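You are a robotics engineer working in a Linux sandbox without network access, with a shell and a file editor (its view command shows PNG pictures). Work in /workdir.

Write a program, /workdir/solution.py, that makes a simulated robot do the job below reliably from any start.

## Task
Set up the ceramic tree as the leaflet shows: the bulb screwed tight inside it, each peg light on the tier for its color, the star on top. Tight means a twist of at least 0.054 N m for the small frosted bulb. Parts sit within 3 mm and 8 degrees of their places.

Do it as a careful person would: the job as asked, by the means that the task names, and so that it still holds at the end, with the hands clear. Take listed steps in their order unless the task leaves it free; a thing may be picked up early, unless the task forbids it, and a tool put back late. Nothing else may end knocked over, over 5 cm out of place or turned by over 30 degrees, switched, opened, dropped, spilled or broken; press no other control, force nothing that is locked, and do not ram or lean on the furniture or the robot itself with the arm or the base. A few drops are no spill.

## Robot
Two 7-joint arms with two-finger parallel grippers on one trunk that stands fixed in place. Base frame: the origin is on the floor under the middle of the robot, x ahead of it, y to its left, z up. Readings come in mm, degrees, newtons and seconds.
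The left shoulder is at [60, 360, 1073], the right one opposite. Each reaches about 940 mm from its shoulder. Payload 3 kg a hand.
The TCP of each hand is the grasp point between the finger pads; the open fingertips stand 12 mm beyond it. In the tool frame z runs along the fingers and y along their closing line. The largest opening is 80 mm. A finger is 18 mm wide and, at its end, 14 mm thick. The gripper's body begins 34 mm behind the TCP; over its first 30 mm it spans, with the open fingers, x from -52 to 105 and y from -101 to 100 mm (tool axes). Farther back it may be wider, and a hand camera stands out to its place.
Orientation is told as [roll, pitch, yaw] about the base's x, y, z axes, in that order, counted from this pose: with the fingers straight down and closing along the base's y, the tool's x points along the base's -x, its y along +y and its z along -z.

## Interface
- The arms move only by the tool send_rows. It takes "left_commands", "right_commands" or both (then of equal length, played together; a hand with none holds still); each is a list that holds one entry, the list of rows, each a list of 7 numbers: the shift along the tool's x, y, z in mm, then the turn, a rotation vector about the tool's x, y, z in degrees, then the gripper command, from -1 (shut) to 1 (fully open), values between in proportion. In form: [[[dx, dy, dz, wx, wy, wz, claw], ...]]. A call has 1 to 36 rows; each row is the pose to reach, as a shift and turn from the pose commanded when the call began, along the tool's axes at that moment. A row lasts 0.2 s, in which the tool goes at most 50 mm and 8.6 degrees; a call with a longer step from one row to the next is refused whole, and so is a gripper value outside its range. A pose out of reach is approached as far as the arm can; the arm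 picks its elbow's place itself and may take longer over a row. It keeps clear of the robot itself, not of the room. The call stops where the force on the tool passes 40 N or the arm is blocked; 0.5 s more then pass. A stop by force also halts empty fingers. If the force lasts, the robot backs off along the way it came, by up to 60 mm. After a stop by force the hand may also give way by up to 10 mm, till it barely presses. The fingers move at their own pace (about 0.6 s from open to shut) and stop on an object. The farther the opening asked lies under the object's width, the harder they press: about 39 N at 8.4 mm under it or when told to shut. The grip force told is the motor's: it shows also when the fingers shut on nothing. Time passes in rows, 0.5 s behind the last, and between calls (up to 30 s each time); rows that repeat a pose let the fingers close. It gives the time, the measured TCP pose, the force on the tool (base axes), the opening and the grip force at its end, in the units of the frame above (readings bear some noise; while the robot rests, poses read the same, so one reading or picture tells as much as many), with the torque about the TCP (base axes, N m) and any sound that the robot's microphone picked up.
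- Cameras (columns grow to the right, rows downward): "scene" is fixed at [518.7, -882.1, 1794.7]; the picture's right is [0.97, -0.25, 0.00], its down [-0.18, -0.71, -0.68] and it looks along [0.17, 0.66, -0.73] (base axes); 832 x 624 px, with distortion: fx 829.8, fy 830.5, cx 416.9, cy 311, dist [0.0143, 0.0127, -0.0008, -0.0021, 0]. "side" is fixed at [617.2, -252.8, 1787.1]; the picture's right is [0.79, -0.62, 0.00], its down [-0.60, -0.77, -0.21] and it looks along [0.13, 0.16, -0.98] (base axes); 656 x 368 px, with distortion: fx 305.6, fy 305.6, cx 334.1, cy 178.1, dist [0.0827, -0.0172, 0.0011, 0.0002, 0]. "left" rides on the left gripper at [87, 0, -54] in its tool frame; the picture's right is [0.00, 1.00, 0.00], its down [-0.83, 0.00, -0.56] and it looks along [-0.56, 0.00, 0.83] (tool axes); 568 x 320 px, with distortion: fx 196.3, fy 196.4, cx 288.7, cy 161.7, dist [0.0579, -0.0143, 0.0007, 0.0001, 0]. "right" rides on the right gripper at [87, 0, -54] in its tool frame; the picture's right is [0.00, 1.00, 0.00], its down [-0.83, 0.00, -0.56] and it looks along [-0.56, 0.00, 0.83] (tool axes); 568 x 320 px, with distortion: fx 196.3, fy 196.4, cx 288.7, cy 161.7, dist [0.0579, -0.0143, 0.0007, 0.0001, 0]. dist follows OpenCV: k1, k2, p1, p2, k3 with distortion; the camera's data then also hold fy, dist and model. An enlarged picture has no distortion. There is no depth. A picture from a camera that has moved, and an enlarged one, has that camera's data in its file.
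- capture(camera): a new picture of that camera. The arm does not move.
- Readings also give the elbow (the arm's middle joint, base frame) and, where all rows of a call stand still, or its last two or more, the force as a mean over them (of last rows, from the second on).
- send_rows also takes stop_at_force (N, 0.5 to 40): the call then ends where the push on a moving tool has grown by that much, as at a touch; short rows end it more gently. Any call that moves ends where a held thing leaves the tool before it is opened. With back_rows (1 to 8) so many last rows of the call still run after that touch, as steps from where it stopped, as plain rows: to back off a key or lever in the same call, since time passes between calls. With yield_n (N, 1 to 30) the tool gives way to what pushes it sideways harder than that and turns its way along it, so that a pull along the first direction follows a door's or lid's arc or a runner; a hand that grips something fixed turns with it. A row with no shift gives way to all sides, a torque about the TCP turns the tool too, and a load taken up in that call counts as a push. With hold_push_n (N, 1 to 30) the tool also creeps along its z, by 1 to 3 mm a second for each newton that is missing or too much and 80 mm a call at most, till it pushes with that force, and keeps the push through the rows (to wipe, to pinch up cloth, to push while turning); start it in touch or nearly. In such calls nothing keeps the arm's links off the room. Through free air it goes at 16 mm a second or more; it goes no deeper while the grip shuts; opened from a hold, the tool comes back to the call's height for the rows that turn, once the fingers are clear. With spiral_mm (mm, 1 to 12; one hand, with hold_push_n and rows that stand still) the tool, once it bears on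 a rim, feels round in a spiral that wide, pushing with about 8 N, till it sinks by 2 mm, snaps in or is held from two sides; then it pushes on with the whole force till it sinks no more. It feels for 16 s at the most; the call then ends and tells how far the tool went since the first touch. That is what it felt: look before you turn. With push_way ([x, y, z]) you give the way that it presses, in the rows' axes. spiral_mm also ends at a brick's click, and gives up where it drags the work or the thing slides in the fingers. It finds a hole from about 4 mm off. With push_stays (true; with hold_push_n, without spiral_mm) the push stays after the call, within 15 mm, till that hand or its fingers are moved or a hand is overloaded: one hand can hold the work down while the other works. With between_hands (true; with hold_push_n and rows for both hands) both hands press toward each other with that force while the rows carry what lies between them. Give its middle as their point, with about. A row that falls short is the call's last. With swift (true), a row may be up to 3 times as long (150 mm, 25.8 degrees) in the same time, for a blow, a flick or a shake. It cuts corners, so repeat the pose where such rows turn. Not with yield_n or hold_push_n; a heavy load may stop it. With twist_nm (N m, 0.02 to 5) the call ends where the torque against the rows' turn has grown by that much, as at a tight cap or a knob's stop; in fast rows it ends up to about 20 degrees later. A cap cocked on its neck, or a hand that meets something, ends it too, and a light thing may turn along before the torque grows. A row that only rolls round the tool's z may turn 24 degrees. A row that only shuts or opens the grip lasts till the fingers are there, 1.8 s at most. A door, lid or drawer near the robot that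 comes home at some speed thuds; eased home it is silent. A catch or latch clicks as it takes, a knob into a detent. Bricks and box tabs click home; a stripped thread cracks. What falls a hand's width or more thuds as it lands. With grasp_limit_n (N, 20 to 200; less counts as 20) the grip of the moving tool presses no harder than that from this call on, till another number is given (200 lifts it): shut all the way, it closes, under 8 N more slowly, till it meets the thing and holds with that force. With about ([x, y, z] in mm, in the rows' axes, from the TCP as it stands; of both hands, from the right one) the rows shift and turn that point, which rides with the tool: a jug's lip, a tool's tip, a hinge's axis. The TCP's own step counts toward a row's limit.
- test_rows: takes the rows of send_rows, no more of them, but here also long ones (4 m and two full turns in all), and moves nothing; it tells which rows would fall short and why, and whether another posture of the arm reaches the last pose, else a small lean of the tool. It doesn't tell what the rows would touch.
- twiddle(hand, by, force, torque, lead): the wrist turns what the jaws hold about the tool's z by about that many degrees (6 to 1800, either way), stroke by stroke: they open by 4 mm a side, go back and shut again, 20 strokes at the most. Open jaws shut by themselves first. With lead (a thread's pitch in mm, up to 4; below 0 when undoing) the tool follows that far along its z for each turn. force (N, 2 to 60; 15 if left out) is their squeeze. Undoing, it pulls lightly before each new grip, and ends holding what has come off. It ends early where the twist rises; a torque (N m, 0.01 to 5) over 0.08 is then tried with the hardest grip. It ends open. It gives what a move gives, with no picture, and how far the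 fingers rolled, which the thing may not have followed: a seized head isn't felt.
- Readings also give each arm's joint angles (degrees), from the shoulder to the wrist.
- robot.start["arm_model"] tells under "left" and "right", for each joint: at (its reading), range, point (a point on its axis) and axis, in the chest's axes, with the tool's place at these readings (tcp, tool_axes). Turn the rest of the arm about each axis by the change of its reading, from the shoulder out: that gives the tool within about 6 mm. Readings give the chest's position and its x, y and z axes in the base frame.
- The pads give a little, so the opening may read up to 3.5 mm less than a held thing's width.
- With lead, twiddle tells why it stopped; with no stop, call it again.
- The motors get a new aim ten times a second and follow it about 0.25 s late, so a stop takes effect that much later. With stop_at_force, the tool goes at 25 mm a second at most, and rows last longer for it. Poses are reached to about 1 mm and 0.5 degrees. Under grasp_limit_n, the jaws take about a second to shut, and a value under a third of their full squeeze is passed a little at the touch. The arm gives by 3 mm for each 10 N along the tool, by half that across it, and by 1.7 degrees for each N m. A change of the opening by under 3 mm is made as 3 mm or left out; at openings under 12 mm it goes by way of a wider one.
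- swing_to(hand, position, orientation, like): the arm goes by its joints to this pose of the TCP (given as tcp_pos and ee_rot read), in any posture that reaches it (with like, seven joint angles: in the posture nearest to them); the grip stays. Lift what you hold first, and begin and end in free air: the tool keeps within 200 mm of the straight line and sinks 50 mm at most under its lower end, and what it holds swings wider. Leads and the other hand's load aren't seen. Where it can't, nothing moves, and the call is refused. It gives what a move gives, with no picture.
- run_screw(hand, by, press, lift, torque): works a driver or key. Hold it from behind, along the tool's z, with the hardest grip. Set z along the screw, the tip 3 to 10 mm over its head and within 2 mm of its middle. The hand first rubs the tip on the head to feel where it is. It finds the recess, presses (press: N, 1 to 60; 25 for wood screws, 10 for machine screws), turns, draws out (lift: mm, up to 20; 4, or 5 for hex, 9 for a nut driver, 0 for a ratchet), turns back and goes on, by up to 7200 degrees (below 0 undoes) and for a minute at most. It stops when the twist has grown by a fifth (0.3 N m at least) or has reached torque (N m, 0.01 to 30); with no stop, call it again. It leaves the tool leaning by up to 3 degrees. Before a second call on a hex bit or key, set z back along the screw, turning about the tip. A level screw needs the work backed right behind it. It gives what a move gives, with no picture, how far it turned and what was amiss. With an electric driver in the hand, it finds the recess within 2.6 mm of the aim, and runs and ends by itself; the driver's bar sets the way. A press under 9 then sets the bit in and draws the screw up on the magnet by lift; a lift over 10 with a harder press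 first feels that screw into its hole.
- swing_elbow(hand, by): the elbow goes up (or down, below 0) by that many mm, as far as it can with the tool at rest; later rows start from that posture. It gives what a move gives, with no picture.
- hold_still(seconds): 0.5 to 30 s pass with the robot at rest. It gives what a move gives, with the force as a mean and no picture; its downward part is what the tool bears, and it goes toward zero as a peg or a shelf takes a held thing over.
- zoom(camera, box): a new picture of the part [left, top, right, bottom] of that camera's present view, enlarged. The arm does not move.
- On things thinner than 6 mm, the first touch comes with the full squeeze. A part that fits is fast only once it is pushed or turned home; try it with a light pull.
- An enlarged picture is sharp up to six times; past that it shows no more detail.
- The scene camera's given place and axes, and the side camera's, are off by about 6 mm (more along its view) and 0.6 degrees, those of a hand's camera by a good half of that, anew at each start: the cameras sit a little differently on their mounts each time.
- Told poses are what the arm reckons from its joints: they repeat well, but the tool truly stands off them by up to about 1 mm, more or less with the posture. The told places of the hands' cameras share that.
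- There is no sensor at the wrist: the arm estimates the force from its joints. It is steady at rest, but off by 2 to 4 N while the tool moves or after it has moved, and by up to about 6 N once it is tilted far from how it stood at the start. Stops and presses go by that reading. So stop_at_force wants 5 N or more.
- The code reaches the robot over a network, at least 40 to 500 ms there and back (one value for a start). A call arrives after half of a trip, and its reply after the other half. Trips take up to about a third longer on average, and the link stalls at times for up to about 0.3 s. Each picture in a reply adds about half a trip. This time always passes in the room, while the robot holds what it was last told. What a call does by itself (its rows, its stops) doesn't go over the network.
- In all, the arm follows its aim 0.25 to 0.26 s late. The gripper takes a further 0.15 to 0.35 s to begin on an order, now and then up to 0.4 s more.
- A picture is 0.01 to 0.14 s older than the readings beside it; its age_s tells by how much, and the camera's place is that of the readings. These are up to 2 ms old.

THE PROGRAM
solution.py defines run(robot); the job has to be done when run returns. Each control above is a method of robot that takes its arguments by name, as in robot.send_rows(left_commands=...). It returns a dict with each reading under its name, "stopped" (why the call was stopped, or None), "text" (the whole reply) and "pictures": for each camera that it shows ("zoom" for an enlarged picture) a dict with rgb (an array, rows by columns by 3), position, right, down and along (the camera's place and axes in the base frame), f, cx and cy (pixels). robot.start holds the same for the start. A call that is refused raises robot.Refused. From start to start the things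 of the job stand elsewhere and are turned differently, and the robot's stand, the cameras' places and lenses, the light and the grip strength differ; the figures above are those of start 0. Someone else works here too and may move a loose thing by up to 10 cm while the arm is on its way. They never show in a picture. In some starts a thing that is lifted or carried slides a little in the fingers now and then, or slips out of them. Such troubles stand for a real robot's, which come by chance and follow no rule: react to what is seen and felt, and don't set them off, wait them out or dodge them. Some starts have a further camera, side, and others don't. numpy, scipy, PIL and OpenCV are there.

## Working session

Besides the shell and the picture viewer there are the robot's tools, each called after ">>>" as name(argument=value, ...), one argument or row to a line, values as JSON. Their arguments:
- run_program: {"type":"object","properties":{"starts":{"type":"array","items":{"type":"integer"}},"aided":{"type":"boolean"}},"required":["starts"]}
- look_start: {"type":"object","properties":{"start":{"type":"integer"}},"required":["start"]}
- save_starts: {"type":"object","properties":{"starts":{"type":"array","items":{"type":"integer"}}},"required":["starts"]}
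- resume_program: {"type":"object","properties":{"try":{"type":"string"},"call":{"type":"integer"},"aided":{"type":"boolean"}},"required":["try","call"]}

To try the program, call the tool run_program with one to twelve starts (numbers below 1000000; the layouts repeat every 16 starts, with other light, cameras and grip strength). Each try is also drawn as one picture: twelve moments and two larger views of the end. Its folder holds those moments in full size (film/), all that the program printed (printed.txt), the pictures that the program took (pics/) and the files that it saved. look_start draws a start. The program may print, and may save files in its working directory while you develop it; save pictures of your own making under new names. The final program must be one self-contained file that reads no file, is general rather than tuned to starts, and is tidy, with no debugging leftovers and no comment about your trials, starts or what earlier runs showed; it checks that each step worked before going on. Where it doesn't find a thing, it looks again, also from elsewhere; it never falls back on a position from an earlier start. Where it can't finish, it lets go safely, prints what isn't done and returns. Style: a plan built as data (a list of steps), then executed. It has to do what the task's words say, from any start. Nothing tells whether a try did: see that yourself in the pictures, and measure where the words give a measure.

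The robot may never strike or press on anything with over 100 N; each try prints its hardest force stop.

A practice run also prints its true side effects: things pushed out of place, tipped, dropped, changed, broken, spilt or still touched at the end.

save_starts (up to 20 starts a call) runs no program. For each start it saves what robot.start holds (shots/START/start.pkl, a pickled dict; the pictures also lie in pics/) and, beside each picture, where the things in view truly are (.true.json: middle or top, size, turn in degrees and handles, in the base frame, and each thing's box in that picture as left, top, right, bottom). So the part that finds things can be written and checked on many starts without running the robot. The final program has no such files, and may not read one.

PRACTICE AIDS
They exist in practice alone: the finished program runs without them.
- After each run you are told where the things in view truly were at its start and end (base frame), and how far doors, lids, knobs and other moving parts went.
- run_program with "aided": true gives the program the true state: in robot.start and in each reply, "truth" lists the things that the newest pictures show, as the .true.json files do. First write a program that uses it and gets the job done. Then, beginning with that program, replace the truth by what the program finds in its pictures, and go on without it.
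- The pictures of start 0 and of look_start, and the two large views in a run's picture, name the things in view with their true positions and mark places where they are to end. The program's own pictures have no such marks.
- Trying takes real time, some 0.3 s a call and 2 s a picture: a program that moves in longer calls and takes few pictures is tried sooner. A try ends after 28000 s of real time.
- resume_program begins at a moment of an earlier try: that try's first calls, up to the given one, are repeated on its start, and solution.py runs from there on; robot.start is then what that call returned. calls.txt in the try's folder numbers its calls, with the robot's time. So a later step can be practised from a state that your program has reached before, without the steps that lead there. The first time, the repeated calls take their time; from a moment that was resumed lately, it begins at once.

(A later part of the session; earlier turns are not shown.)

```bash
cd /workdir; ls; ls src runs; cat src/a_geometry.py
```

```text
base.py
d2.py
dump.py
g1.py
g2.py
g3.py
g4.py
g5.py
g6.py
ik.py
mont.py
off.py
p1.py
p2.py
p3.py
p4.py
p5.py
p6.py
pics
runs
shots
solution.py
src
start0
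t1.py
t10.py
t11.py
t12.py
t13.py
t2.py
t3.py
t4.py
t5.py
t6.py
t7.py
t8.py
t9.py
tmp
v0.py
runs:
002_start5
003_start5
004_start5
005_start7
006_start7
007_start7
008_start7
009_start7
010_start7
011_start7
012_start7
013_start0
013_start1
013_start10
013_start14
013_start15
013_start2
013_start21
013_start27
013_start29
013_start4
013_start8
013_start9

src:
a_geometry.py
b_vision.py
c_search.py
"""Sets up the ceramic tree: bulb into the stand, tree on the stand, peg lights by colour, star on top.

Everything is found with the two hand cameras.  Lengths are in mm, angles in degrees, poses are 4 x 4 matrices.
"""
import itertools
from dataclasses import dataclass, field

import cv2
import numpy as np
from numpy.linalg import inv, norm
from scipy import ndimage
from scipy.spatial.distance import cdist
from scipy.spatial.transform import Rotation


# ------------------------------------------------------------------------------------------------ geometry

UP = np.array([0.0, 0.0, 1.0])
FINGERS_DOWN = np.diag([-1.0, 1.0, -1.0, 1.0])


def frame(position=(0, 0, 0), roll=0.0, pitch=0.0, yaw=0.0):
    pose = np.eye(4)
    pose[:3, :3] = Rotation.from_euler("xyz", [roll, pitch, yaw], degrees=True).as_matrix()
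    pose[:3, 3] = position
    return pose


def tool_frame(position, orientation=(0, 0, 0)):
    """The tool pose for a position and an orientation as the robot tells them."""
    return frame(position, *orientation) @ FINGERS_DOWN


def orientation_of(tool):
    return Rotation.from_matrix((tool @ FINGERS_DOWN)[..., :3, :3]).as_euler("xyz", degrees=True)


def place_of(pose):
    return pose[..., :3, 3]


def axis_of(pose):
    return pose[..., :3, 2]


def tilt_of(pose):
    return np.degrees(np.arccos(np.clip(pose[..., 2, 2], -1, 1)))


def yaw_of(pose):
    return bearing(pose[..., :3, 0])


def bearing(vector):
    return np.degrees(np.arctan2(vector[..., 1], vector[..., 0]))


def wrapped(angle, period=360.0):
    return (angle + period / 2) % period - period / 2


def unit(vectors):
    return vectors / np.maximum(norm(vectors, axis=-1, keepdims=True), 1e-9)


def carry(pose, points):
    """Points given in the frame `pose`, told in the frame that `pose` is given in."""
    return np.asarray(points, float) @ np.swapaxes(pose[..., :3, :3], -1, -2) + (
        place_of(pose) if pose.ndim == 2 else place_of(pose)[..., None, :])


def shifted(pose, offset):
    pose = pose.copy()
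    pose[..., :3, 3] += offset
    return pose


def ring(radius, height, count, phase=0.0):
    angles = np.radians(phase + np.arange(count) * 360 / count)
    return np.c_[radius * np.cos(angles), radius * np.sin(angles), np.full(count, float(height))]


def lathe(*profile):
    """The points of a round piece with the given (height, radius) profile."""
    return np.vstack([ring(radius, height, 24) for height, radius in profile])


def block(low, high):
    return np.array(list(itertools.product(*zip(low, high))), float)


def balls_at(points, radius):
    points = np.atleast_2d(points)
    return np.c_[points, np.broadcast_to(radius, len(points))]


def ball_ring(radius, height, size):
    return balls_at(ring(radius, height, int(np.ceil(2 * np.pi * radius / size))), size)


def lowest_point(poses, balls):
    return np.min(carry(poses, balls[:, :3])[..., 2] - balls[:, 3], axis=-1)


def ball_row(*profile):
    return np.array([[0, 0, height, radius] for height, radius in profile], float)


# ------------------------------------------------------------------------------------------------ the kit

@dataclass
class Shape:
    """A part in its own frame: the origin is at its foot, z runs up its axis."""
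    pieces: list    # (colour, points of a convex piece): what it looks like
    cores: list     # (colour, balls inside it): what to search for
    balls: np.ndarray   # balls that fill it: what to keep clear of
    middle: float   # the height of its thickest place
    sunk: float     # up to this height it may be hidden when it stands


@dataclass
class Tier:
    """A white star-shaped rim of the tree with the holes that stand on its tips."""
    colour: str
    holes: int
    tips: int
    phase: float
    tip_radius: float
    notch_radius: float
    height: float
    hole_radius: float
    hole_height: float

    def rim(self, angles):
        """The line where the green glaze meets the white rim."""
        from_tip = np.abs(wrapped(angles - self.phase, 360 / self.tips)) * self.tips / 180
        share = np.interp(from_tip, np.linspace(0, 1, 6), [1, 0.78, 0.49, 0.232, 0.058, 0])
        radius = self.notch_radius + share * (self.tip_radius - self.notch_radius)
        turn = np.radians(angles)
        return np.c_[radius * np.cos(turn), radius * np.sin(turn), np.full(len(turn), self.height)]

    def mouths(self):
        return ring(self.hole_radius, self.hole_height, self.holes, self.phase)


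TIERS = [
    Tier("red", 5, 10, 54, 83.6, 66.9, 29.1, 78.2, 37.4),
    Tier("yellow", 4, 8, 45, 63.7, 50.9, 75.0, 58.0, 83.7),
    Tier("blue", 3, 6, 30, 44.8, 35.7, 118.9, 39.1, 127.7),
    Tier("star", 1, 6, 30, 25.7, 21.5, 159.9, 0.0, 196.7),
]
PEG_COLOURS = ("red", "yellow", "blue")
STEM = 11.0             # how deep a peg or the star sinks into its hole
TREE_SEAT = 34.0        # the tree's foot above the stand's
SOCKET_TOP = 48.0
BULB_LOOSE = 42.0       # the bulb's foot above the stand's before and after it is screwed in
BULB_HOME = 34.0
BULB_LEAD = 2.6
BULB_TWIST = 0.054
STAND_DOTS = 12
BOARD_LOW, BOARD_HIGH = 9.0, 22.5


def peg_shape(colour):
    balls = ball_row((2.4, 2.4), (6, 2.4), (9.5, 2.4), (15, 5.6), (18, 5.9), (22, 5.8), (26, 5.0), (30, 4.2),
                     (34, 2.6), (37.5, 1.4))
    stem = lathe((0, 1.4), (1, 2.4), (11, 2.4))
    body = lathe((11, 4.9), (14, 5.8), (22, 5.9), (30.5, 4.3), (39, 0.9))
    return Shape([(colour, stem), (colour, body)], [(colour, balls[1:9] * [1, 1, 1, 0.85])], balls, 19.0, 11.5)


def bulb_shape():
    base = ball_row((5, 5), (8.5, 5.7), (12, 5.7))
    glass = ball_row((20, 7), (26, 10), (31, 11), (36, 10.7), (42, 8), (48, 5))
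    pieces = [("brass", lathe((0, 2.5), (3.5, 5.7), (15.5, 5.7))),
              ("white", lathe((16, 5.8), (25, 11), (37, 11), (52.5, 4.5)))]
    cores = [("white", glass * [1, 1, 1, 0.7]), ("brass", base * [1, 1, 1, 0.6])]
    return Shape(pieces, cores, np.vstack([base, glass]), 31.0, 16.5)


def star_shape():
    middle = np.array([0, 0, 37.6])
    tips, notches = ring(22, 0, 5, 90)[:, [0, 2, 1]], ring(10, 0, 5, 54)[:, [0, 2, 1]]
    arms = [middle + np.array([tips[k], notches[k], notches[(k + 1) % 5], [0, 0, 0]]) for k in range(5)]
    pieces = [("yellow", np.vstack([arm + [0, 4, 0], arm - [0, 4, 0]])) for arm in arms]
    pieces += [("yellow", lathe(*profile)) for profile in
               ([(0, 1.4), (1, 2.4), (11, 2.4)], [(11, 6), (14, 6)], [(14, 4), (28, 4)])]
    inner = balls_at(middle + np.vstack([tips * 0.3, tips * 0.6]), 4.0)
    balls = np.vstack([inner, balls_at(middle + tips * 0.85, 4.0), ball_row((5, 2.4), (13, 6), (20, 4), (26, 4))])
    return Shape(pieces, [("yellow", np.vstack([ball_row((37.6, 4)), inner]) * [1, 1, 1, 0.7])], balls, 37.6, 14.5)


def stand_shape():
    pieces = [("black", lathe((34, 11), (SOCKET_TOP, 11))), ("", lathe((0, 66), (12, 66), (42.5, 44.5)))]
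    cores = [("black", ball_row((41, 6))), ("white", balls_at(ring(41, 42, 10), 1.5))]
    balls = [ball_ring(*row) for row in
             ((59, 7, 7), (42, 9, 9), (24, 9, 9), (6, 9, 9), (50, 18, 8),
             (41.2, 31, 4), (41.2, 39, 3.5), (31, 27, 7), (19, 27, 7), (6, 43, 5))]
    return Shape(pieces, cores, np.vstack(balls), 41.0, 0.0)


def tree_shape():
    pieces, balls = [], []
    for tier, above in zip(TIERS, [66.0, 110.0, 152.0, 185.0]):
        rim = tier.rim(tier.phase + np.arange(tier.tips * 8) * 45 / tier.tips)
        pieces.append(("", np.vstack([rim, rim * [1.05, 1.05, 1] - 7 * UP, ring(tier.notch_radius / 2, above, 12)])))
        balls.append(balls_at(rim - 4 * UP, 4.5))
        balls += [balls_at(rim[::2] * [share, share, 1] + rise * UP, 6.0) for share, rise in ((0.8, 4), (0.62, 15))]
        if tier.hole_radius:
            balls += [balls_at(tier.mouths() - sink * UP, 6.5) for sink in (5, 9)]
    pieces += [("", lathe((0, 36.5), (25, 36.5))), ("", lathe((184, 9), (197, 9)))]
    balls += [ball_ring(30, 8, 7), ball_ring(5, 193, 4), ball_row((187, 9))]
    return Shape(pieces, [], np.vstack(balls), 80.0, 0.0)


SHAPES = {**{colour: peg_shape(colour) for colour in PEG_COLOURS},
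          "bulb": bulb_shape(), "star": star_shape(), "stand": stand_shape(), "tree": tree_shape()}


@dataclass(eq=False)
class Part:
    kind: str
    pose: np.ndarray
    seat: np.ndarray = None     # its pose in the tree's frame, once it sits on the tree

    @property
    def shape(self):
        return SHAPES[self.kind]

    @property
    def middle(self):
        return carry(self.pose, self.shape.middle * UP)

    @property
    def upright(self):
        return tilt_of(self.pose) < 12

    def balls(self):
        return balls_at(carry(self.pose, self.shape.balls[:, :3]), self.shape.balls[:, 3])

    def lowest(self):
        return lowest_point(self.pose, self.shape.balls)

    def hulls(self):
        return [carry(self.pose, points) for _, points in self.shape.pieces]


def hulls_of(parts):
    return [hull for part in parts for hull in part.hulls()]
```

```bash
cd /workdir; cat src/b_vision.py
```

```text
# ------------------------------------------------------------------------------------------------ pictures

class View:
    """An undistorted picture with the pose of its camera (x right, y down, z along) and of the tool."""

    def __init__(self, picture, camera, tool, gain, opening):
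        self.rgb = picture["rgb"].astype(np.float32) * gain
        self.f, self.centre = picture["f"], np.array([picture["cx"], picture["cy"]]) - 0.5
        self.camera, self.tool, self.opening = camera, tool, opening
        self.size = self.rgb.shape[:2]
        self.cache = {}

    @property
    def eye(self):
        return place_of(self.camera)

    def project(self, points):
        local = (points - self.eye) @ self.camera[:3, :3]
        return local[..., :2] / np.maximum(local[..., 2:], 1.0) * self.f + self.centre

    def scale(self, points):
        """Pixels per mm at these points."""
        return self.f / np.maximum((points - self.eye) @ self.camera[:3, 2], 1.0)

    def rays(self, pixels):
        return np.c_[(pixels - self.centre) / self.f, np.ones(len(pixels))] @ self.camera[:3, :3].T

    @staticmethod
    def sample(image, pixels):
        return ndimage.map_coordinates(image, [pixels[..., 1], pixels[..., 0]], np.float32, order=1, cval=np.nan)

    def stencil(self, hulls, grow=0):
        """Where these convex pieces lie in the picture."""
        mask = np.zeros(self.size, np.uint8)
        for points in hulls:
            pixels = np.clip(self.project(points), -8000, 8000)
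            cv2.fillConvexPoly(mask, cv2.convexHull(np.round(pixels * 8).astype(np.int32)), 1, shift=3)
        return cv2.dilate(mask, np.ones((2 * grow + 1,) * 2, np.uint8))

    def fingers(self):
        inner = self.opening / 2
        boxes = [((-9, inner + 1, -6), (9, inner + 14, 10)), ((-11, inner + 9, -34), (11, inner + 26, -6))]
        return [carry(self.tool, block(low, high) * [1, side, 1]) for low, high in boxes for side in (-1, 1)]

    def contrast(self, colour):
        """A picture that is bright where things have this colour."""
        if colour not in self.cache:
            self.cache[colour] = self.rgb @ np.array(CONTRASTS[colour], np.float32)
        return self.cache[colour]

    def mask(self, colour):
        if "masks" not in self.cache:
            self.cache["masks"] = colour_masks(self.rgb)
        return self.cache["masks"][colour]

    def thickness(self, colour):
        """For each pixel, how deep it lies inside a patch of this colour."""
        if (colour, "thickness") not in self.cache:
            mask = cv2.morphologyEx(self.mask(colour).astype(np.uint8), cv2.MORPH_CLOSE, np.ones((3, 3), np.uint8))
            if colour != "white":
                mask = ndimage.binary_fill_holes(mask).astype(np.uint8)
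            self.cache[colour, "thickness"] = cv2.distanceTransform(mask, cv2.DIST_L2, 5)
        return self.cache[colour, "thickness"]


CONTRASTS = {"red": (1, -0.8, -0.2), "yellow": (0.5, 0.5, -1), "brass": (0.6, 0.4, -1), "blue": (-0.8, -0.2, 1),
             "white": (0.2, 0.3, 0.5), "black": (-0.3, -0.4, -0.3), "rim": (1, -0.6, 0.6)}


def table_colour(rgb):
    """The commonest near-grey colour of a picture."""
    pixels = rgb.reshape(-1, 3)
    top = pixels.max(1)
    return np.median(pixels[top - pixels.min(1) <= 0.2 * top], axis=0)


def colour_masks(rgb):
    """Colour classes of a picture whose gain makes the table grey, at a level near 1."""
    hue, saturation, value = cv2.split(cv2.cvtColor(cv2.GaussianBlur(rgb, (0, 0), 0.7), cv2.COLOR_RGB2HSV))
    pale = saturation < 0.13
    level = np.clip(np.median(value[pale]), 0.7, 1.3) if pale.any() else 1.0

    def near(middle, width):
        return np.abs(wrapped(hue - middle)) < width

    return {"red": near(357, 15) & (saturation > 0.42) & (value > 0.25),
            "yellow": (near(47, 11) & (saturation > 0.55) | near(51, 9) & (saturation > 0.38)) & (value > 0.4),
            "brass": near(44, 12) & (saturation > 0.5) | near(48, 8) & (saturation > 0.33),
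            "blue": near(225, 22) & (saturation > 0.38) & (value > 0.25),
            "green": near(140, 35) & (saturation > 0.25),
            "wood": near(31, 11) & (saturation > 0.22) & (saturation < 0.65),
            "white": (saturation < 0.2) & (value > 1.14 * level),
            "black": (value < 0.62 * level) & (saturation < 0.4),
            "table": (saturation < 0.1) & (np.abs(value / level - 0.95) < 0.35)}


# ------------------------------------------------------------------------------------------------ fitting

def line_edges(view, colour, points, along, inward):
    """Edge samples on a line; `inward` points to the side that has the colour."""
    pixels = view.project(points)
    normals = unit(view.project(points + along) - pixels)[:, ::-1] * [1, -1]
    normals *= -np.sign(np.sum((view.project(points + inward) - pixels) * normals, axis=1))[:, None]
    return colour, points, normals


def outline_edges(view, part, ignored, above=-1.0):
    """Edge samples along the outline of a part, from a height above its foot on."""
    hulls = part.hulls()
    own = view.stencil([hull for (colour, _), hull in zip(part.shape.pieces, hulls) if colour])
    for (colour, _), hull in zip(part.shape.pieces, hulls):
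        if not colour:
            continue
        pixels = view.project(hull)
        corners = cv2.convexHull(pixels.astype(np.float32), returnPoints=False)[:, 0]
        corners = np.r_[corners, corners[0]]
        sides = np.diff(pixels[corners], axis=0)
        run = np.r_[0, np.cumsum(norm(sides, axis=1))]
        stations = np.linspace(0, run[-1], int(np.clip(run[-1] / 2, 8, 120)), endpoint=False)
        points = np.transpose([np.interp(stations, run, values) for values in hull[corners].T])
        normals = unit(sides[np.searchsorted(run, stations, "right") - 1])[:, ::-1] * [1, -1]
        seen = view.sample(own | ignored, view.project(points) + 2.5 * normals) == 0
        seen &= (points - place_of(part.pose)) @ axis_of(part.pose) > above
        yield colour, points[seen], normals[seen]


def rim_edges(view, tree, ignored):
    """Edge samples along the visible stretches of the tree's rims."""
    posts = [carry(tree.pose, mouth + lathe((-11, 7.5), (1, 7.5))) for tier in TIERS[:3] for mouth in tier.mouths()]
    hidden = ignored | view.stencil(posts)
    for tier, hull in reversed(list(zip(TIERS, tree.hulls()))):
        angles = np.linspace(0.3, 360.3, tier.tips * 22, endpoint=False)
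        points = carry(tree.pose, tier.rim(angles))
        along = unit(carry(tree.pose, tier.rim(angles + 0.2)) - points)
        outward, up = np.cross(along, axis_of(tree.pose)), axis_of(tree.pose)
        seen = np.sum((outward + up) * unit(view.eye - points), axis=1) > 0.4
        seen &= view.sample(hidden, view.project(points)) == 0
        yield line_edges(view, "rim", points[seen], along[seen], (outward - up)[seen])
        hidden = hidden | view.stencil([hull], 2)


PAD_LINES = [((8.75, 3, 9.82), (8.75, 8, 9.82), (0, 0, -1)), ((8.75, 9.15, -4), (8.75, 9.15, 8), (0, -1, 0)),
             ((7, 7.64, -5.8), (-7, 7.64, -5.8), (0, -1, 0)), ((-8.75, 2, -5.18), (-8.75, 7, -5.18), (0, 0, 1))]


def pad_edges(view, tool):
    """Edge samples along the black finger pads."""
    for (start, end, inward), side in itertools.product(PAD_LINES, (-1, 1)):
        mirror = np.array([1, side, 1])
        points = carry(tool, (np.linspace(start, end, 16) + [0, view.opening / 2, 0]) * mirror)
        yield line_edges(view, "black", points, unit(points[1] - points[0]), tool[:3, :3] @ (inward * mirror))


def trace(view, colour, points, normals, reach):
    """For each edge sample, the plane through the eye in which the nearest strong edge lies, and its strength."""
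    pixels = view.project(points)
    span = np.ceil(max(2.0, reach * np.median(view.scale(points))))
    steps = np.arange(-span - 1.5, span + 1.6, 0.5)
    profile = view.sample(view.contrast(colour), pixels[:, None] + normals[:, None] * steps[:, None])
    fall, steps = np.nan_to_num(profile[:, :-4] - profile[:, 4:]), steps[2:-2]
    best = np.clip(np.argmax(fall * (1 - 0.4 * (steps / steps[-1]) ** 2), axis=1), 1, len(steps) - 2)
    before, peak, after = (fall[np.arange(len(best)), best + k] for k in (-1, 0, 1))
    offset = steps[best] + np.clip((before - after) / np.minimum(before - 2 * peak + after, -1e-6), -2, 2) / 4
    across = np.sum(((pixels - view.centre) + normals * offset[:, None]) * normals, axis=1) / view.f
    planes = unit(np.c_[normals, -across]) @ view.camera[:3, :3].T
    return planes, np.clip(peak / 0.08 - 0.5, 0, 1)


def fit_edges(views, edges, guess, pivot, play, reach, axes):
    """Moves a pose till its edges lie on those of the pictures.

    `play` holds the expected errors of the guess: three shifts and three turns about `pivot`, along `axes`.
    Returns the pose and the share of the edge samples that agree with it.
    """
    spread = np.r_[play[:3], np.radians(play[3:]), 0.5]
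    change, pose, agreed = np.zeros(7), guess, 0.0
    for reach in np.geomspace(reach, 0.8, 5):
        found = [(points, *trace(view, colour, points, normals, reach), np.tile(view.eye, (len(points), 1)),
                  1 / view.scale(points))
                 for view in views for colour, points, normals in edges(view, pose) if len(points)]
        if not found:
            return guess, 0.0
        points, planes, strength, eyes, pixel = (np.concatenate(column) for column in zip(*found))
        local = carry(inv(pose), points)
        noise = np.hypot(0.1, 0.4 * pixel)
        for _ in range(4):
            points = carry(pose, local)
            miss = np.sum(planes * (points - eyes), axis=1) + change[6] * pixel
            arms = points - pivot - axes @ change[:3]
            slope = np.c_[planes @ axes, np.cross(arms, planes) @ axes, pixel] * spread
            weight = strength / (1 + (miss / np.maximum(reach / 3, noise)) ** 2) / noise ** 2
            weight *= min(1.0, 40 * len(views) / len(miss))
            change += spread * np.linalg.solve(slope.T @ (slope * weight[:, None]) + np.eye(7),
                                               -slope.T @ (weight * miss) - change / np.maximum(spread, 1e-9))
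            motion = frame(pivot + axes @ change[:3])
            motion[:3, :3] = Rotation.from_rotvec(axes @ change[3:6]).as_matrix()
            pose = motion @ shifted(guess, -pivot)
        agreed = np.mean(strength * (np.abs(miss) < 3 * noise))
    return pose, agreed


def edges_of(part, views, others=(), held=False):
    """The function that gives the part's edges in a view at a pose; a stem that may be sunk in a hole is left out."""
    near = hulls_of(other for other in others if other is not part)
    ignored = {view: view.stencil(near + view.fingers(), 2) for view in views}
    if part.kind == "tree":
        return lambda view, pose: rim_edges(view, Part("tree", pose), ignored[view])
    above = part.shape.sunk if part.upright and not held else -1.0
    return lambda view, pose: outline_edges(view, Part(part.kind, pose), ignored[view], above)


def fit_part(views, part, play, reach, others=(), held=False, axes=None):
    """The part's pose as the pictures show it, and how well they agree; `play` is along the part's own axes."""
    return fit_edges(views, edges_of(part, views, others, held), part.pose, part.middle, np.array(play, float),
                     reach, part.pose[:3, :3] if axes is None else axes)


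def lattice(*spans):
    """All points of a grid; each span is (half width, step)."""
    return np.array(list(itertools.product(*(np.arange(-half, half + 0.01, step) for half, step in spans))))


def best_shift(views, edges, pose, offsets, gap):
    """Of the given shifts of a pose, the one whose edges meet the most contrast: (score, shifted pose)."""
    score = np.zeros(len(offsets))
    for view in views:
        for colour, points, normals in edges(view, pose):
            pixels, image = view.project(points + offsets[:, None]), view.contrast(colour)
            step = normals * gap * view.scale(points)[:, None]
            fall = view.sample(image, pixels - step) - view.sample(image, pixels + step)
            score += np.tanh(np.nan_to_num(fall) / 0.6).sum(1)
    return score.max(), shifted(pose, offsets[np.argmax(score)])


def true_mount(view):
    """The camera's pose on the tool, from where the picture shows the finger pads, and how well they agree."""
    sight = unit(place_of(view.tool) - view.eye)
    axes = np.array([view.tool[:3, 1], np.cross(sight, view.tool[:3, 1]), sight])
    _, tool = best_shift([view], pad_edges, view.tool, lattice((9, 0.6), (9, 0.6), (12, 2)) @ axes, 0.6)
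    tool, agreed = fit_edges([view], pad_edges, tool, view.eye, np.array([3, 3, 3, 0.22, 0.22, 0.22]), 1.5, axes.T)
    return inv(tool) @ view.camera, agreed
```

```bash
cd /workdir; cat src/c_search.py; cat off.py; cat base.py; cat t11.py
```

```text
# ------------------------------------------------------------------------------------------------ searching

LOOKS_LIKE = {"yellow": ("yellow", "star", "bulb"), "brass": ("yellow", "star"), "white": ("stand", "tree"),
              "red": ("red",), "blue": ("blue",), "black": ("tree",)}


class Evidence:
    """What some pictures tell about new parts, given the parts that are known already."""

    def __init__(self, views, known):
        self.views = views
        self.stencils = [(part.kind, view, view.stencil(part.hulls(), 2)) for part in known for view in views]
        self.stencils += [("fingers", view, view.stencil(view.fingers(), 3)) for view in views]

    def covered(self, view, kinds=None):
        layers = [mask for kind, owner, mask in self.stencils if owner is view and (kinds is None or kind in kinds)]
        return np.max(layers, axis=0) if layers else np.zeros(view.size, np.uint8)

    def support(self, colour, balls):
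        """How fully the balls lie in patches of the colour (0 to 1), and in how many pictures that could be told."""
        total, count = np.zeros(balls.shape[:-1]), np.zeros(balls.shape[:-1])
        for view in self.views:
            pixels = view.project(balls[..., :3])
            fill = view.sample(view.thickness(colour), pixels) / view.scale(balls[..., :3]) / balls[..., 3]
            telling = view.sample(self.covered(view, LOOKS_LIKE[colour]), pixels) == 0
            telling &= (view.sample(self.covered(view), pixels) == 0) | (fill > 0.3)
            total += np.where(telling, np.minimum(fill, 1), 0)
            count += telling
        return total, count

    def score(self, shape, poses):
        """How well the shape at each of the poses is borne out (0 to 1)."""
        scores = []
        for colour, cores in shape.cores:
            centres = carry(poses, cores[:, :3])
            balls = np.concatenate([centres, np.broadcast_to(cores[:, 3:], centres.shape[:-1] + (1,))], axis=-1)
            total, count = (values.mean(-1) for values in self.support(colour, balls))
            scores.append(total / (np.maximum(count, min(2, len(self.views))) + 0.15))
        return np.min(scores, axis=0)

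    def seeds(self, shape, heights):
        """Places where the thickest spot of such a shape may be."""
        colour, cores = shape.cores[0]
        radius, places = cores[:, 3].max(), []
        for view in self.views:
            thickness = view.thickness(colour)
            crest = (thickness > 0.93 * ndimage.maximum_filter(thickness, 5)) & (thickness > 1.5)
            rows, columns = np.nonzero(crest & (self.covered(view, LOOKS_LIKE[colour]) == 0))
            _, chosen = np.unique(rows // 3 * 10000 + columns // 3, return_index=True)
            rows, columns = rows[chosen], columns[chosen]
            rays = view.rays(np.c_[columns, rows])
            points = view.eye + rays[:, None] * ((heights - view.eye[2]) / rays[:, 2:])[..., None]
            size = thickness[rows, columns][:, None] / view.scale(points) / radius
            places.append(points[(size > 0.55) & (size < 2.4) & (rays[:, 2:] < 0)])
        places = np.vstack(places)
        total, count = self.support(colour, balls_at(places, radius))
        merit = total / (np.maximum(count, 2) + 0.5)
        order = np.argsort(-merit)
        order = order[merit[order] > 0.4]
        _, chosen = np.unique(np.round(places[order] / 3), axis=0, return_index=True)
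        return places[order[np.sort(chosen)]]


def attitudes(kind):
    """The ways a part may stand or lie, each with a small handicap if it is an unusual one."""
    if kind == "stand":
        return np.eye(4)[None], np.zeros(1)
    spins = range(0, 180, 15) if kind == "star" else [0]
    options = [(frame(yaw=spin), 0.0) for spin in spins]
    for tilt, handicap in ((30, 0.1), (60, 0.1), (90, 0.03), (105, 0.05)):
        options += [(frame(pitch=tilt, yaw=way) @ frame(yaw=90), handicap) for way in range(0, 360, 15)]
    poses, handicaps = zip(*options)
    return np.array(poses), np.array(handicaps)


def search(kind, count, views, known, floors):
    """Up to `count` parts of this kind in the pictures that rest between the two heights in `floors`."""
    shape, found = SHAPES[kind], []
    turns, handicaps = attitudes(kind)
    turns = turns @ frame(-shape.middle * UP)
    drops = lowest_point(turns, shape.balls)
    heights = np.arange(floors[0] - drops.max(), floors[1] - drops.min(), 1.5)
    while len(found) < count:
        evidence = Evidence(views, known + found)
        seeds = evidence.seeds(shape, heights)[:16000 // len(turns)]
        rests = seeds[:, 2:] + drops
        seed, turn = np.nonzero((rests > floors[0]) & (rests < floors[1]))
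        if not len(seed):
            break
        poses = shifted(turns[turn], seeds[seed])
        scores = evidence.score(shape, poses) - handicaps[turn]
        if scores.max() < 0.5:
            break
        part = Part(kind, poses[np.argmax(scores)])
        lean = 0 if part.upright else 12
        part.pose, _ = fit_part(views, part, (4, 4, 4, lean, lean, 12 * (kind == "star")), 3.5, known + found)
        found.append(part)
    return found


def hole_darkness(views, tree):
    """How dark the places of the tree's holes are against the glaze round them."""
    total = 0.0
    for view, tier in itertools.product(views, TIERS[:3]):
        mouths = carry(tree, tier.mouths())
        mouths = mouths[np.sum(unit(mouths - place_of(tree) - tier.hole_height * UP) * unit(view.eye - mouths), 1) > -0.1]
        light = view.rgb[..., 1]
        inside = view.sample(light, view.project(mouths[:, None] + ring(1, -1, 4))).mean(1)
        around = view.sample(light, view.project(mouths[:, None] + ring(5.3, 0, 10)))
        total += np.nansum(np.clip(1 - inside / (np.sort(around, axis=1)[:, 2] + 0.01), 0, 0.5))
    return total


def search_tree(views, foot_heights, known):
    """The tree, found by its green body and then by its rims; None if the pictures don't show it."""
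    eyes = np.mean([view.eye for view in views], axis=0)
    spots = lattice((500, 10), (700, 10), (0, 1)) + [eyes[0] + 200, eyes[1], np.mean(foot_heights)]
    body = np.vstack([ring(45, 45, 6), ring(30, 90, 5), ring(15, 135, 4), [[0, 0, 175]]])
    seen = np.array([view.sample(cv2.blur(view.mask("green").astype(np.float32), (15, 15)),
                                 view.project(spots[:, None] + body)) for view in views])
    green = np.nansum(seen, axis=(0, 2)) / (np.isfinite(seen).sum((0, 2)) + len(body))
    if green.max() < 0.2:
        return None
    spot = spots[green > 0.9 * green.max()].mean(0)
    views = [views[k] for k in np.argsort(-np.nansum(seen[:, np.argmax(green)], axis=1))[:3]]
    offsets = np.vstack([lattice((24, 3), (24, 3), (0, 1)) + (height - spot[2]) * UP for height in foot_heights])

    def edges(view, pose):
        for colour, points, normals in rim_edges(view, Part("tree", pose), np.zeros(view.size, np.uint8)):
            yield colour, points[::3], normals[::3]

    _, pose = max((best_shift(views, edges, frame(spot, yaw=yaw), offsets, 2.5) for yaw in range(0, 180, 5)),
                  key=lambda result: result[0])
    pose, agreed = fit_part(views, Part("tree", pose), (4, 4, 4, 0, 0, 4), 3.5, known)
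    pose = max((pose, pose @ frame(yaw=180)), key=lambda option: hole_darkness(views, option))
    return Part("tree", pose) if agreed > 0.45 else None


def dots_turn(views, stand):
    """The stand's pose, turned so that one of its red dots lies on its x axis."""
    def redness(turn):
        dots = carry(stand, ring(55.3, 20, STAND_DOTS, turn))
        return sum(np.nansum(view.sample(view.contrast("red"), view.project(dots)).clip(0, 0.4)) for view in views)

    return stand @ frame(yaw=max(np.arange(0, 360 / STAND_DOTS, 0.5), key=redness))


class Ground:
    """The table top and the wooden boards on it, from what the pictures show between the parts."""
    CELL = 2.0

    def __init__(self, views, parts, height):
        self.height = height
        middles = np.array([part.middle for part in parts])
        self.corner = middles[:, :2].min(0) - 220
        counts = ((middles[:, :2].max(0) + 220 - self.corner) / self.CELL).astype(int)
        cells = self.corner + self.CELL * np.stack(np.mgrid[:counts[0], :counts[1]], axis=-1)
        evidence = Evidence(views, parts)

        def share(colour, rise):
            points = np.dstack([cells, np.full(counts, height + rise)])
            votes = np.array([view.sample(np.where(evidence.covered(view), np.nan, view.mask(colour)),
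                                          view.project(points)) for view in views])
            told = np.isfinite(votes).sum(0)
            return np.where(told > 0, np.nansum(votes, axis=0) / np.maximum(told, 1), np.nan)

        self.top = self.outline(share("table", 0) > 0.6)
        self.boards = []
        wood = ndimage.binary_opening(share("wood", BOARD_LOW) > 0.7, iterations=2) & (self.top > 3)
        labels, count = ndimage.label(wood)
        for label in range(1, count + 1):
            if np.sum(labels == label) * self.CELL ** 2 > 12000:
                self.add_board(cells[labels == label], parts)
        self.balls = np.vstack([np.zeros((0, 4))] + [self.board_balls(*board) for board in self.boards])

    def outline(self, bare):
        """For each cell, how far it lies inside the table's edge."""
        labels, _ = ndimage.label(ndimage.binary_opening(bare, iterations=4))
        largest = labels == np.argmax(np.bincount(labels[labels > 0]))
        top = cv2.fillConvexPoly(np.zeros(bare.shape, np.uint8), cv2.convexHull(cv2.findNonZero(np.uint8(largest))), 1)
        return ndimage.distance_transform_edt(np.pad(top, 1))[1:-1, 1:-1] * self.CELL

    def add_board(self, cells, parts):
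        """A flat board with its raised piece: the star's block on the tree's board, else the pegs' block."""
        middle, size, turn = cv2.minAreaRect(cells.astype(np.float32))
        pose = frame([*middle, self.height], yaw=turn + (90 if size[0] < size[1] else 0))
        half = np.array([max(size), min(size)]) / 2 + 1
        self.boards.append((pose, half, BOARD_LOW))
        stars = [carry(inv(pose), part.middle) for part in parts if part.kind == "star"]
        if stars and np.all(np.abs(stars[0][:2]) < half):
            self.boards.append((pose @ frame([np.sign(stars[0][0]) * (half[0] - 31), 0, 0]), (21, 83), BOARD_HIGH))
        else:
            self.boards.append((pose, half - 13, BOARD_HIGH))

    @staticmethod
    def board_balls(pose, half, top):
        def grid(inset, step):
            spans = [np.linspace(inset - side, side - inset, int(2 * side / step) + 2) for side in half]
            return np.array([(x, y, top - inset) for x in spans[0] for y in spans[1]])

        edge = grid(2, 3.0)
        edge = edge[np.any(np.abs(edge[:, :2]) > np.array(half) - 2.1, axis=1)]
        return np.vstack([balls_at(carry(pose, edge), 2.6), balls_at(carry(pose, grid(8, 8.0)), 8.5)])

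    def inside(self, points):
        """How far the points lie inside the table's edge."""
        cells = (np.atleast_2d(points)[:, :2] - self.corner) / self.CELL
        return ndimage.map_coordinates(self.top, cells.T, order=1)
import pickle,glob,sys,time
exec(open('src/a_geometry.py').read()+open('src/b_vision.py').read()+(open('src/c_search.py').read() if glob.glob('src/c_search.py') else ''))
from PIL import Image,ImageDraw
from mont import mont
np.set_printoptions(precision=2,suppress=True,linewidth=170)
def told(p):
    T=np.eye(4);T[:3,:3]=Rotation.from_matrix(np.array([p['right'],p['down'],p['along']],float).T).as_matrix();T[:3,3]=p['position'];return T
def load(run,calib=True):
    L=pickle.load(open(f'runs/{run}/log.pkl','rb'));V=[];M={};G={};C={}
    for h in('left','right'):
        E=[e for e in L if e['cam']==h]
        if not E: continue
        Ts=[inv(tool_frame(e['state'][h+'_tcp_pos'],e['state'][h+'_ee_rot']))@told(e['pic']) for e in E]
        M[h]=np.eye(4);M[h][:3,:3]=Rotation.from_matrix([T[:3,:3] for T in Ts]).mean().as_matrix();M[h][:3,3]=np.median([T[:3,3] for T in Ts],0);C[h]=M[h]
        w=[e for e in E if e['tag']=='wide'] or E;G[h]=(1/table_colour(w[0]['pic']['rgb'].astype(np.float32))).astype(np.float32)
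    for e in L:
        h=e['cam']
        if h not in M: V.append(None);continue
        tool=told(e['pic'])@inv(M[h]);v=View(e['pic'],tool@C[h],tool,G[h],e['state'][h+'_width']);v.e=e;v.hand=h
        if e['tag']=='fing' and calib: C[h],v.q=true_mount(v);v.camera=tool@C[h];v.corr=inv(M[h])@C[h]
        V.append(v)
    return V
RUNS=[f'013_start{s}' for s in(0,1,2,4,8,9,10,14,15,21,27,29)]
def show(v,name,edges=(),hulls=(),S=1,pts=()):
    im=Image.fromarray(v.e['pic']['rgb'] if hasattr(v,'e') else np.clip(v.rgb*140,0,255).astype(np.uint8));im=im.resize((int(im.width*S),int(im.height*S)),Image.LANCZOS);d=ImageDraw.Draw(im)
    for c,P,n in edges:
        for p in v.project(P): d.point(tuple((p+.5)*S),fill=(255,0,255))
    for P in hulls:
        H=cv2.convexHull(v.project(P).astype(np.float32))[:,0];d.polygon([tuple((p+.5)*S) for p in H],outline=(0,255,255))
    for P in pts:
        p=(v.project(np.array(P))+.5)*S;d.ellipse([*(p-1.5),*(p+1.5)],fill=(255,0,0))
    im.save(f'tmp/{name}.png');return f'tmp/{name}.png'
import numpy as np, pickle, cv2
from scipy.spatial.transform import Rotation as Rot
R0=np.diag([-1.,1.,-1.])
def e2R(e): return Rot.from_euler('xyz',e,degrees=True).as_matrix()@R0
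def R2e(R): return Rot.from_matrix(R@R0).as_euler('xyz',degrees=True)
def unit(v): v=np.asarray(v,float); return v/np.linalg.norm(v)
def Rz(a): return Rot.from_euler('z',a,degrees=True).as_matrix()
def Ry(a): return Rot.from_euler('y',a,degrees=True).as_matrix()
def Rx(a): return Rot.from_euler('x',a,degrees=True).as_matrix()
def camR(p): return np.array([p['right'],p['down'],p['along']],float).T
def proj(p,X):
    X=np.atleast_2d(np.asarray(X,float)); c=(X-np.array(p['position']))@camR(p)
    x=c[:,0]/c[:,2];y=c[:,1]/c[:,2]
    if 'dist' in p:
        k1,k2,p1,p2,k3=p['dist'];r2=x*x+y*y;s=1+k1*r2+k2*r2*r2
        x,y=x*s+2*p1*x*y+p2*(r2+2*x*x),y*s+p1*(r2+2*y*y)+2*p2*x*y
    return np.c_[x*p['f']+p['cx'],y*p.get('fy',p['f'])+p['cy']]
def ray(p,uv):
    uv=np.atleast_2d(np.asarray(uv,float))
    K=np.array([[p['f'],0,p['cx']],[0,p.get('fy',p['f']),p['cy']],[0,0,1]])
    n=cv2.undistortPoints(uv.reshape(-1,1,2),K,np.array(p.get('dist',np.zeros(5)),float)).reshape(-1,2)
    d=np.c_[n,np.ones(len(n))]@camR(p).T
    return d/np.linalg.norm(d,axis=1)[:,None]
class Bot:
    def __init__(s,robot):
        s.r=robot; s.last=robot.start; s.claw={h:min(1,s.last[h+'_width']/40-1) for h in('left','right')}; s.log=[]; s.full=dict(robot.start['pictures'])
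    def pose(s,h): return np.array(s.last[h+'_tcp_pos'],float),e2R(s.last[h+'_ee_rot'])
    def keep(s,r):
        if 'clock' in r: s.last=r
        if r.get('stopped'): print('STOP',r['stopped'])
        return r
    def go(s,h,p=None,R=None,w=None,step=40,turn=8,hold=0,**k):
        p0,Ra=s.pose(h)
        p=p0 if p is None else np.array(p,float); R=Ra if R is None else R
        if w is not None: s.claw[h]=w/40-1
        d=Ra.T@(p-p0); rv=Rot.from_matrix(Ra.T@R).as_rotvec(degrees=True)
        n=int(max(1,np.ceil(np.linalg.norm(d)/step),np.ceil(np.linalg.norm(rv)/turn)))
        m=min(n,36-hold)
        rows=[[*(d*min(i,m)/n),*(rv*min(i,m)/n),s.claw[h]] for i in range(1,m+1+hold)]
        r=s.keep(s.r.send_rows(**{h+'_commands':[[[float(x) for x in q] for q in rows]]},**k))
        if m<n and not r.get('stopped'): return s.go(h,p,R,w,step,turn,hold,**k)
        return r
    def swing(s,h,p,R,like=None):
        k={} if like is None else {'like':[float(x) for x in like]}
        return s.keep(s.r.swing_to(hand=h,position=[float(x) for x in p],orientation=[float(x) for x in R2e(R)],**k))
    def shot(s,cam,box=None,tag=''):
        r=s.r.capture(camera=cam) if box is None else s.r.zoom(camera=cam,box=[int(round(b)) for b in box])
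        p=r['pictures'][cam if box is None else 'zoom']
        if box is None: s.full[cam]=p
        s.log.append(dict(tag=tag,cam=cam,box=box,pic=p,state={k:v for k,v in s.last.items() if k not in('pictures','text')},truth=r.get('truth')))
        return p
    def campic(s,cam):
        if cam not in s.full: s.shot(cam)
        p=dict(s.full[cam])
        if cam in('left','right'):
            t,R=s.pose(cam); p['position']=t+R@[87,0,-54]
            p['right']=R@[0,1,0];p['down']=R@[-.8266,0,-.5628];p['along']=R@[-.5628,0,.8266]
        return p
    def zoom_at(s,cam,X,size,tag=''):
        p=s.campic(cam); u,v=proj(p,X)[0]; H,W=p['rgb'].shape[:2]
        d=(np.array(X)-p['position'])@np.array(p['along']); hh=max(size*p['f']/d/2,H/12); hw=hh*W/H
        hh=min(hh,H/2);hw=min(hw,W/2)
        u=np.clip(u,hw,W-hw);v=np.clip(v,hh,H-hh)
        return s.shot(cam,[u-hw,v-hh,u+hw,v+hh],tag)
    def show(s,h,t=''):
        r=s.last; print(t,h,r['clock'],r[h+'_tcp_pos'],r[h+'_ee_rot'],'F',r[h+'_contact_force'],'T',r[h+'_ft_torque'],'w',r[h+'_width'],r[h+'_gripper_force'],'q',r[h+'_joint angles'])
    def save(s): pickle.dump(s.log,open('log.pkl','wb'))
    def truth(s,name): return [t for t in s.last['truth'] if name in t['name']]
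def TR(az,th): return Rz(az)@Ry(-th)@R0
Z=np.array([0,0,1.])
def tell(b,*names):
    print('   truth',[(t['name'].split()[-1],t['centre'],t['yaw'],t['tilt'],t['foot_top_z']) for n in names for t in b.truth(n)])
def weigh(b,h,t=''):
    b.keep(b.r.hold_still(seconds=1)); b.show(h,t)
def txt(r): print('   |',' ; '.join(l for l in r['text'].split('\n') if not l.startswith(('left_','right_','chest','clock'))))
from t7 import *
outs=[]
for r in (RUNS if len(sys.argv)<2 else [f'013_start{s}' for s in sys.argv[1].split(',')]):
    V=load(r);P=tparts(V);W=[v for v in V if v.e['tag']=='wide'];t0=time.time()
    K=search('stand',1,W,[],(600,900));z=K[0].pose[2,3];t1=time.time()
    K[0].pose=dots_turn(W,K[0].pose)
    tr=search_tree(W,[z+9],K);K.append(tr);t2=time.time()
    for kind,n,hs in(('star',1,np.arange(2,60,1.5)),('bulb',1,np.arange(6,45,1.5)),('red',5,np.arange(2,45,1.5)),('yellow',4,np.arange(2,45,1.5)),('blue',3,np.arange(2,45,1.5))):
        K+=search(kind,n,W,K,(z-6,z+28))
    t3=time.time();g=Ground(W,K,z);msg=[];E=[]
    for p in P:
        c=[k for k in K if k.kind==p.kind]
        if not c: msg.append(f'MISS {p.kind}');continue
        H={'stand':24,'tree':98.5,'star':29.5,'bulb':26.5}.get(p.kind,19.5)
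        k=min(c,key=lambda k:norm(carry(k.pose,H*UP)-p.t['centre']));d=carry(k.pose,H*UP)-p.t['centre'];dt=tilt_of(k.pose)-p.t['tilt'];E.append(d)
        dy=wrapped(yaw_of(k.pose)-p.t['yaw'],{'stand':30,'tree':360,'star':180}.get(p.kind,1e-3))
        if norm(d)>3.5 or abs(dt)>4 or abs(dy)>2: msg.append(f'{p.kind} {p.t["centre"]} {d} tilt {p.t["tilt"]} {dt:.0f} yaw {dy:.1f}')
    print(r,len(K),len(P),'z%.1f'%z,'t %.1f %.1f %.1f %.1f'%(t1-t0,t2-t1,t3-t2,time.time()-t3),np.median(E,0),len(g.boards),*msg,sep=' | ')
    bh=[carry(b[0],block((-b[1][0],-b[1][1],b[2]),(b[1][0],b[1][1],b[2]))) for b in g.boards]
    edge=np.argwhere((g.top>0)&(g.top<2.5))[::5]*2+g.corner
    for i in(1,4): outs.append(show(W[i],f'{r[9:]}_{i}',hulls=hulls_of(K)+bh,pts=np.c_[edge,np.full(len(edge),z)]))
mont(outs,'tmp/m.png',4,.85)
```

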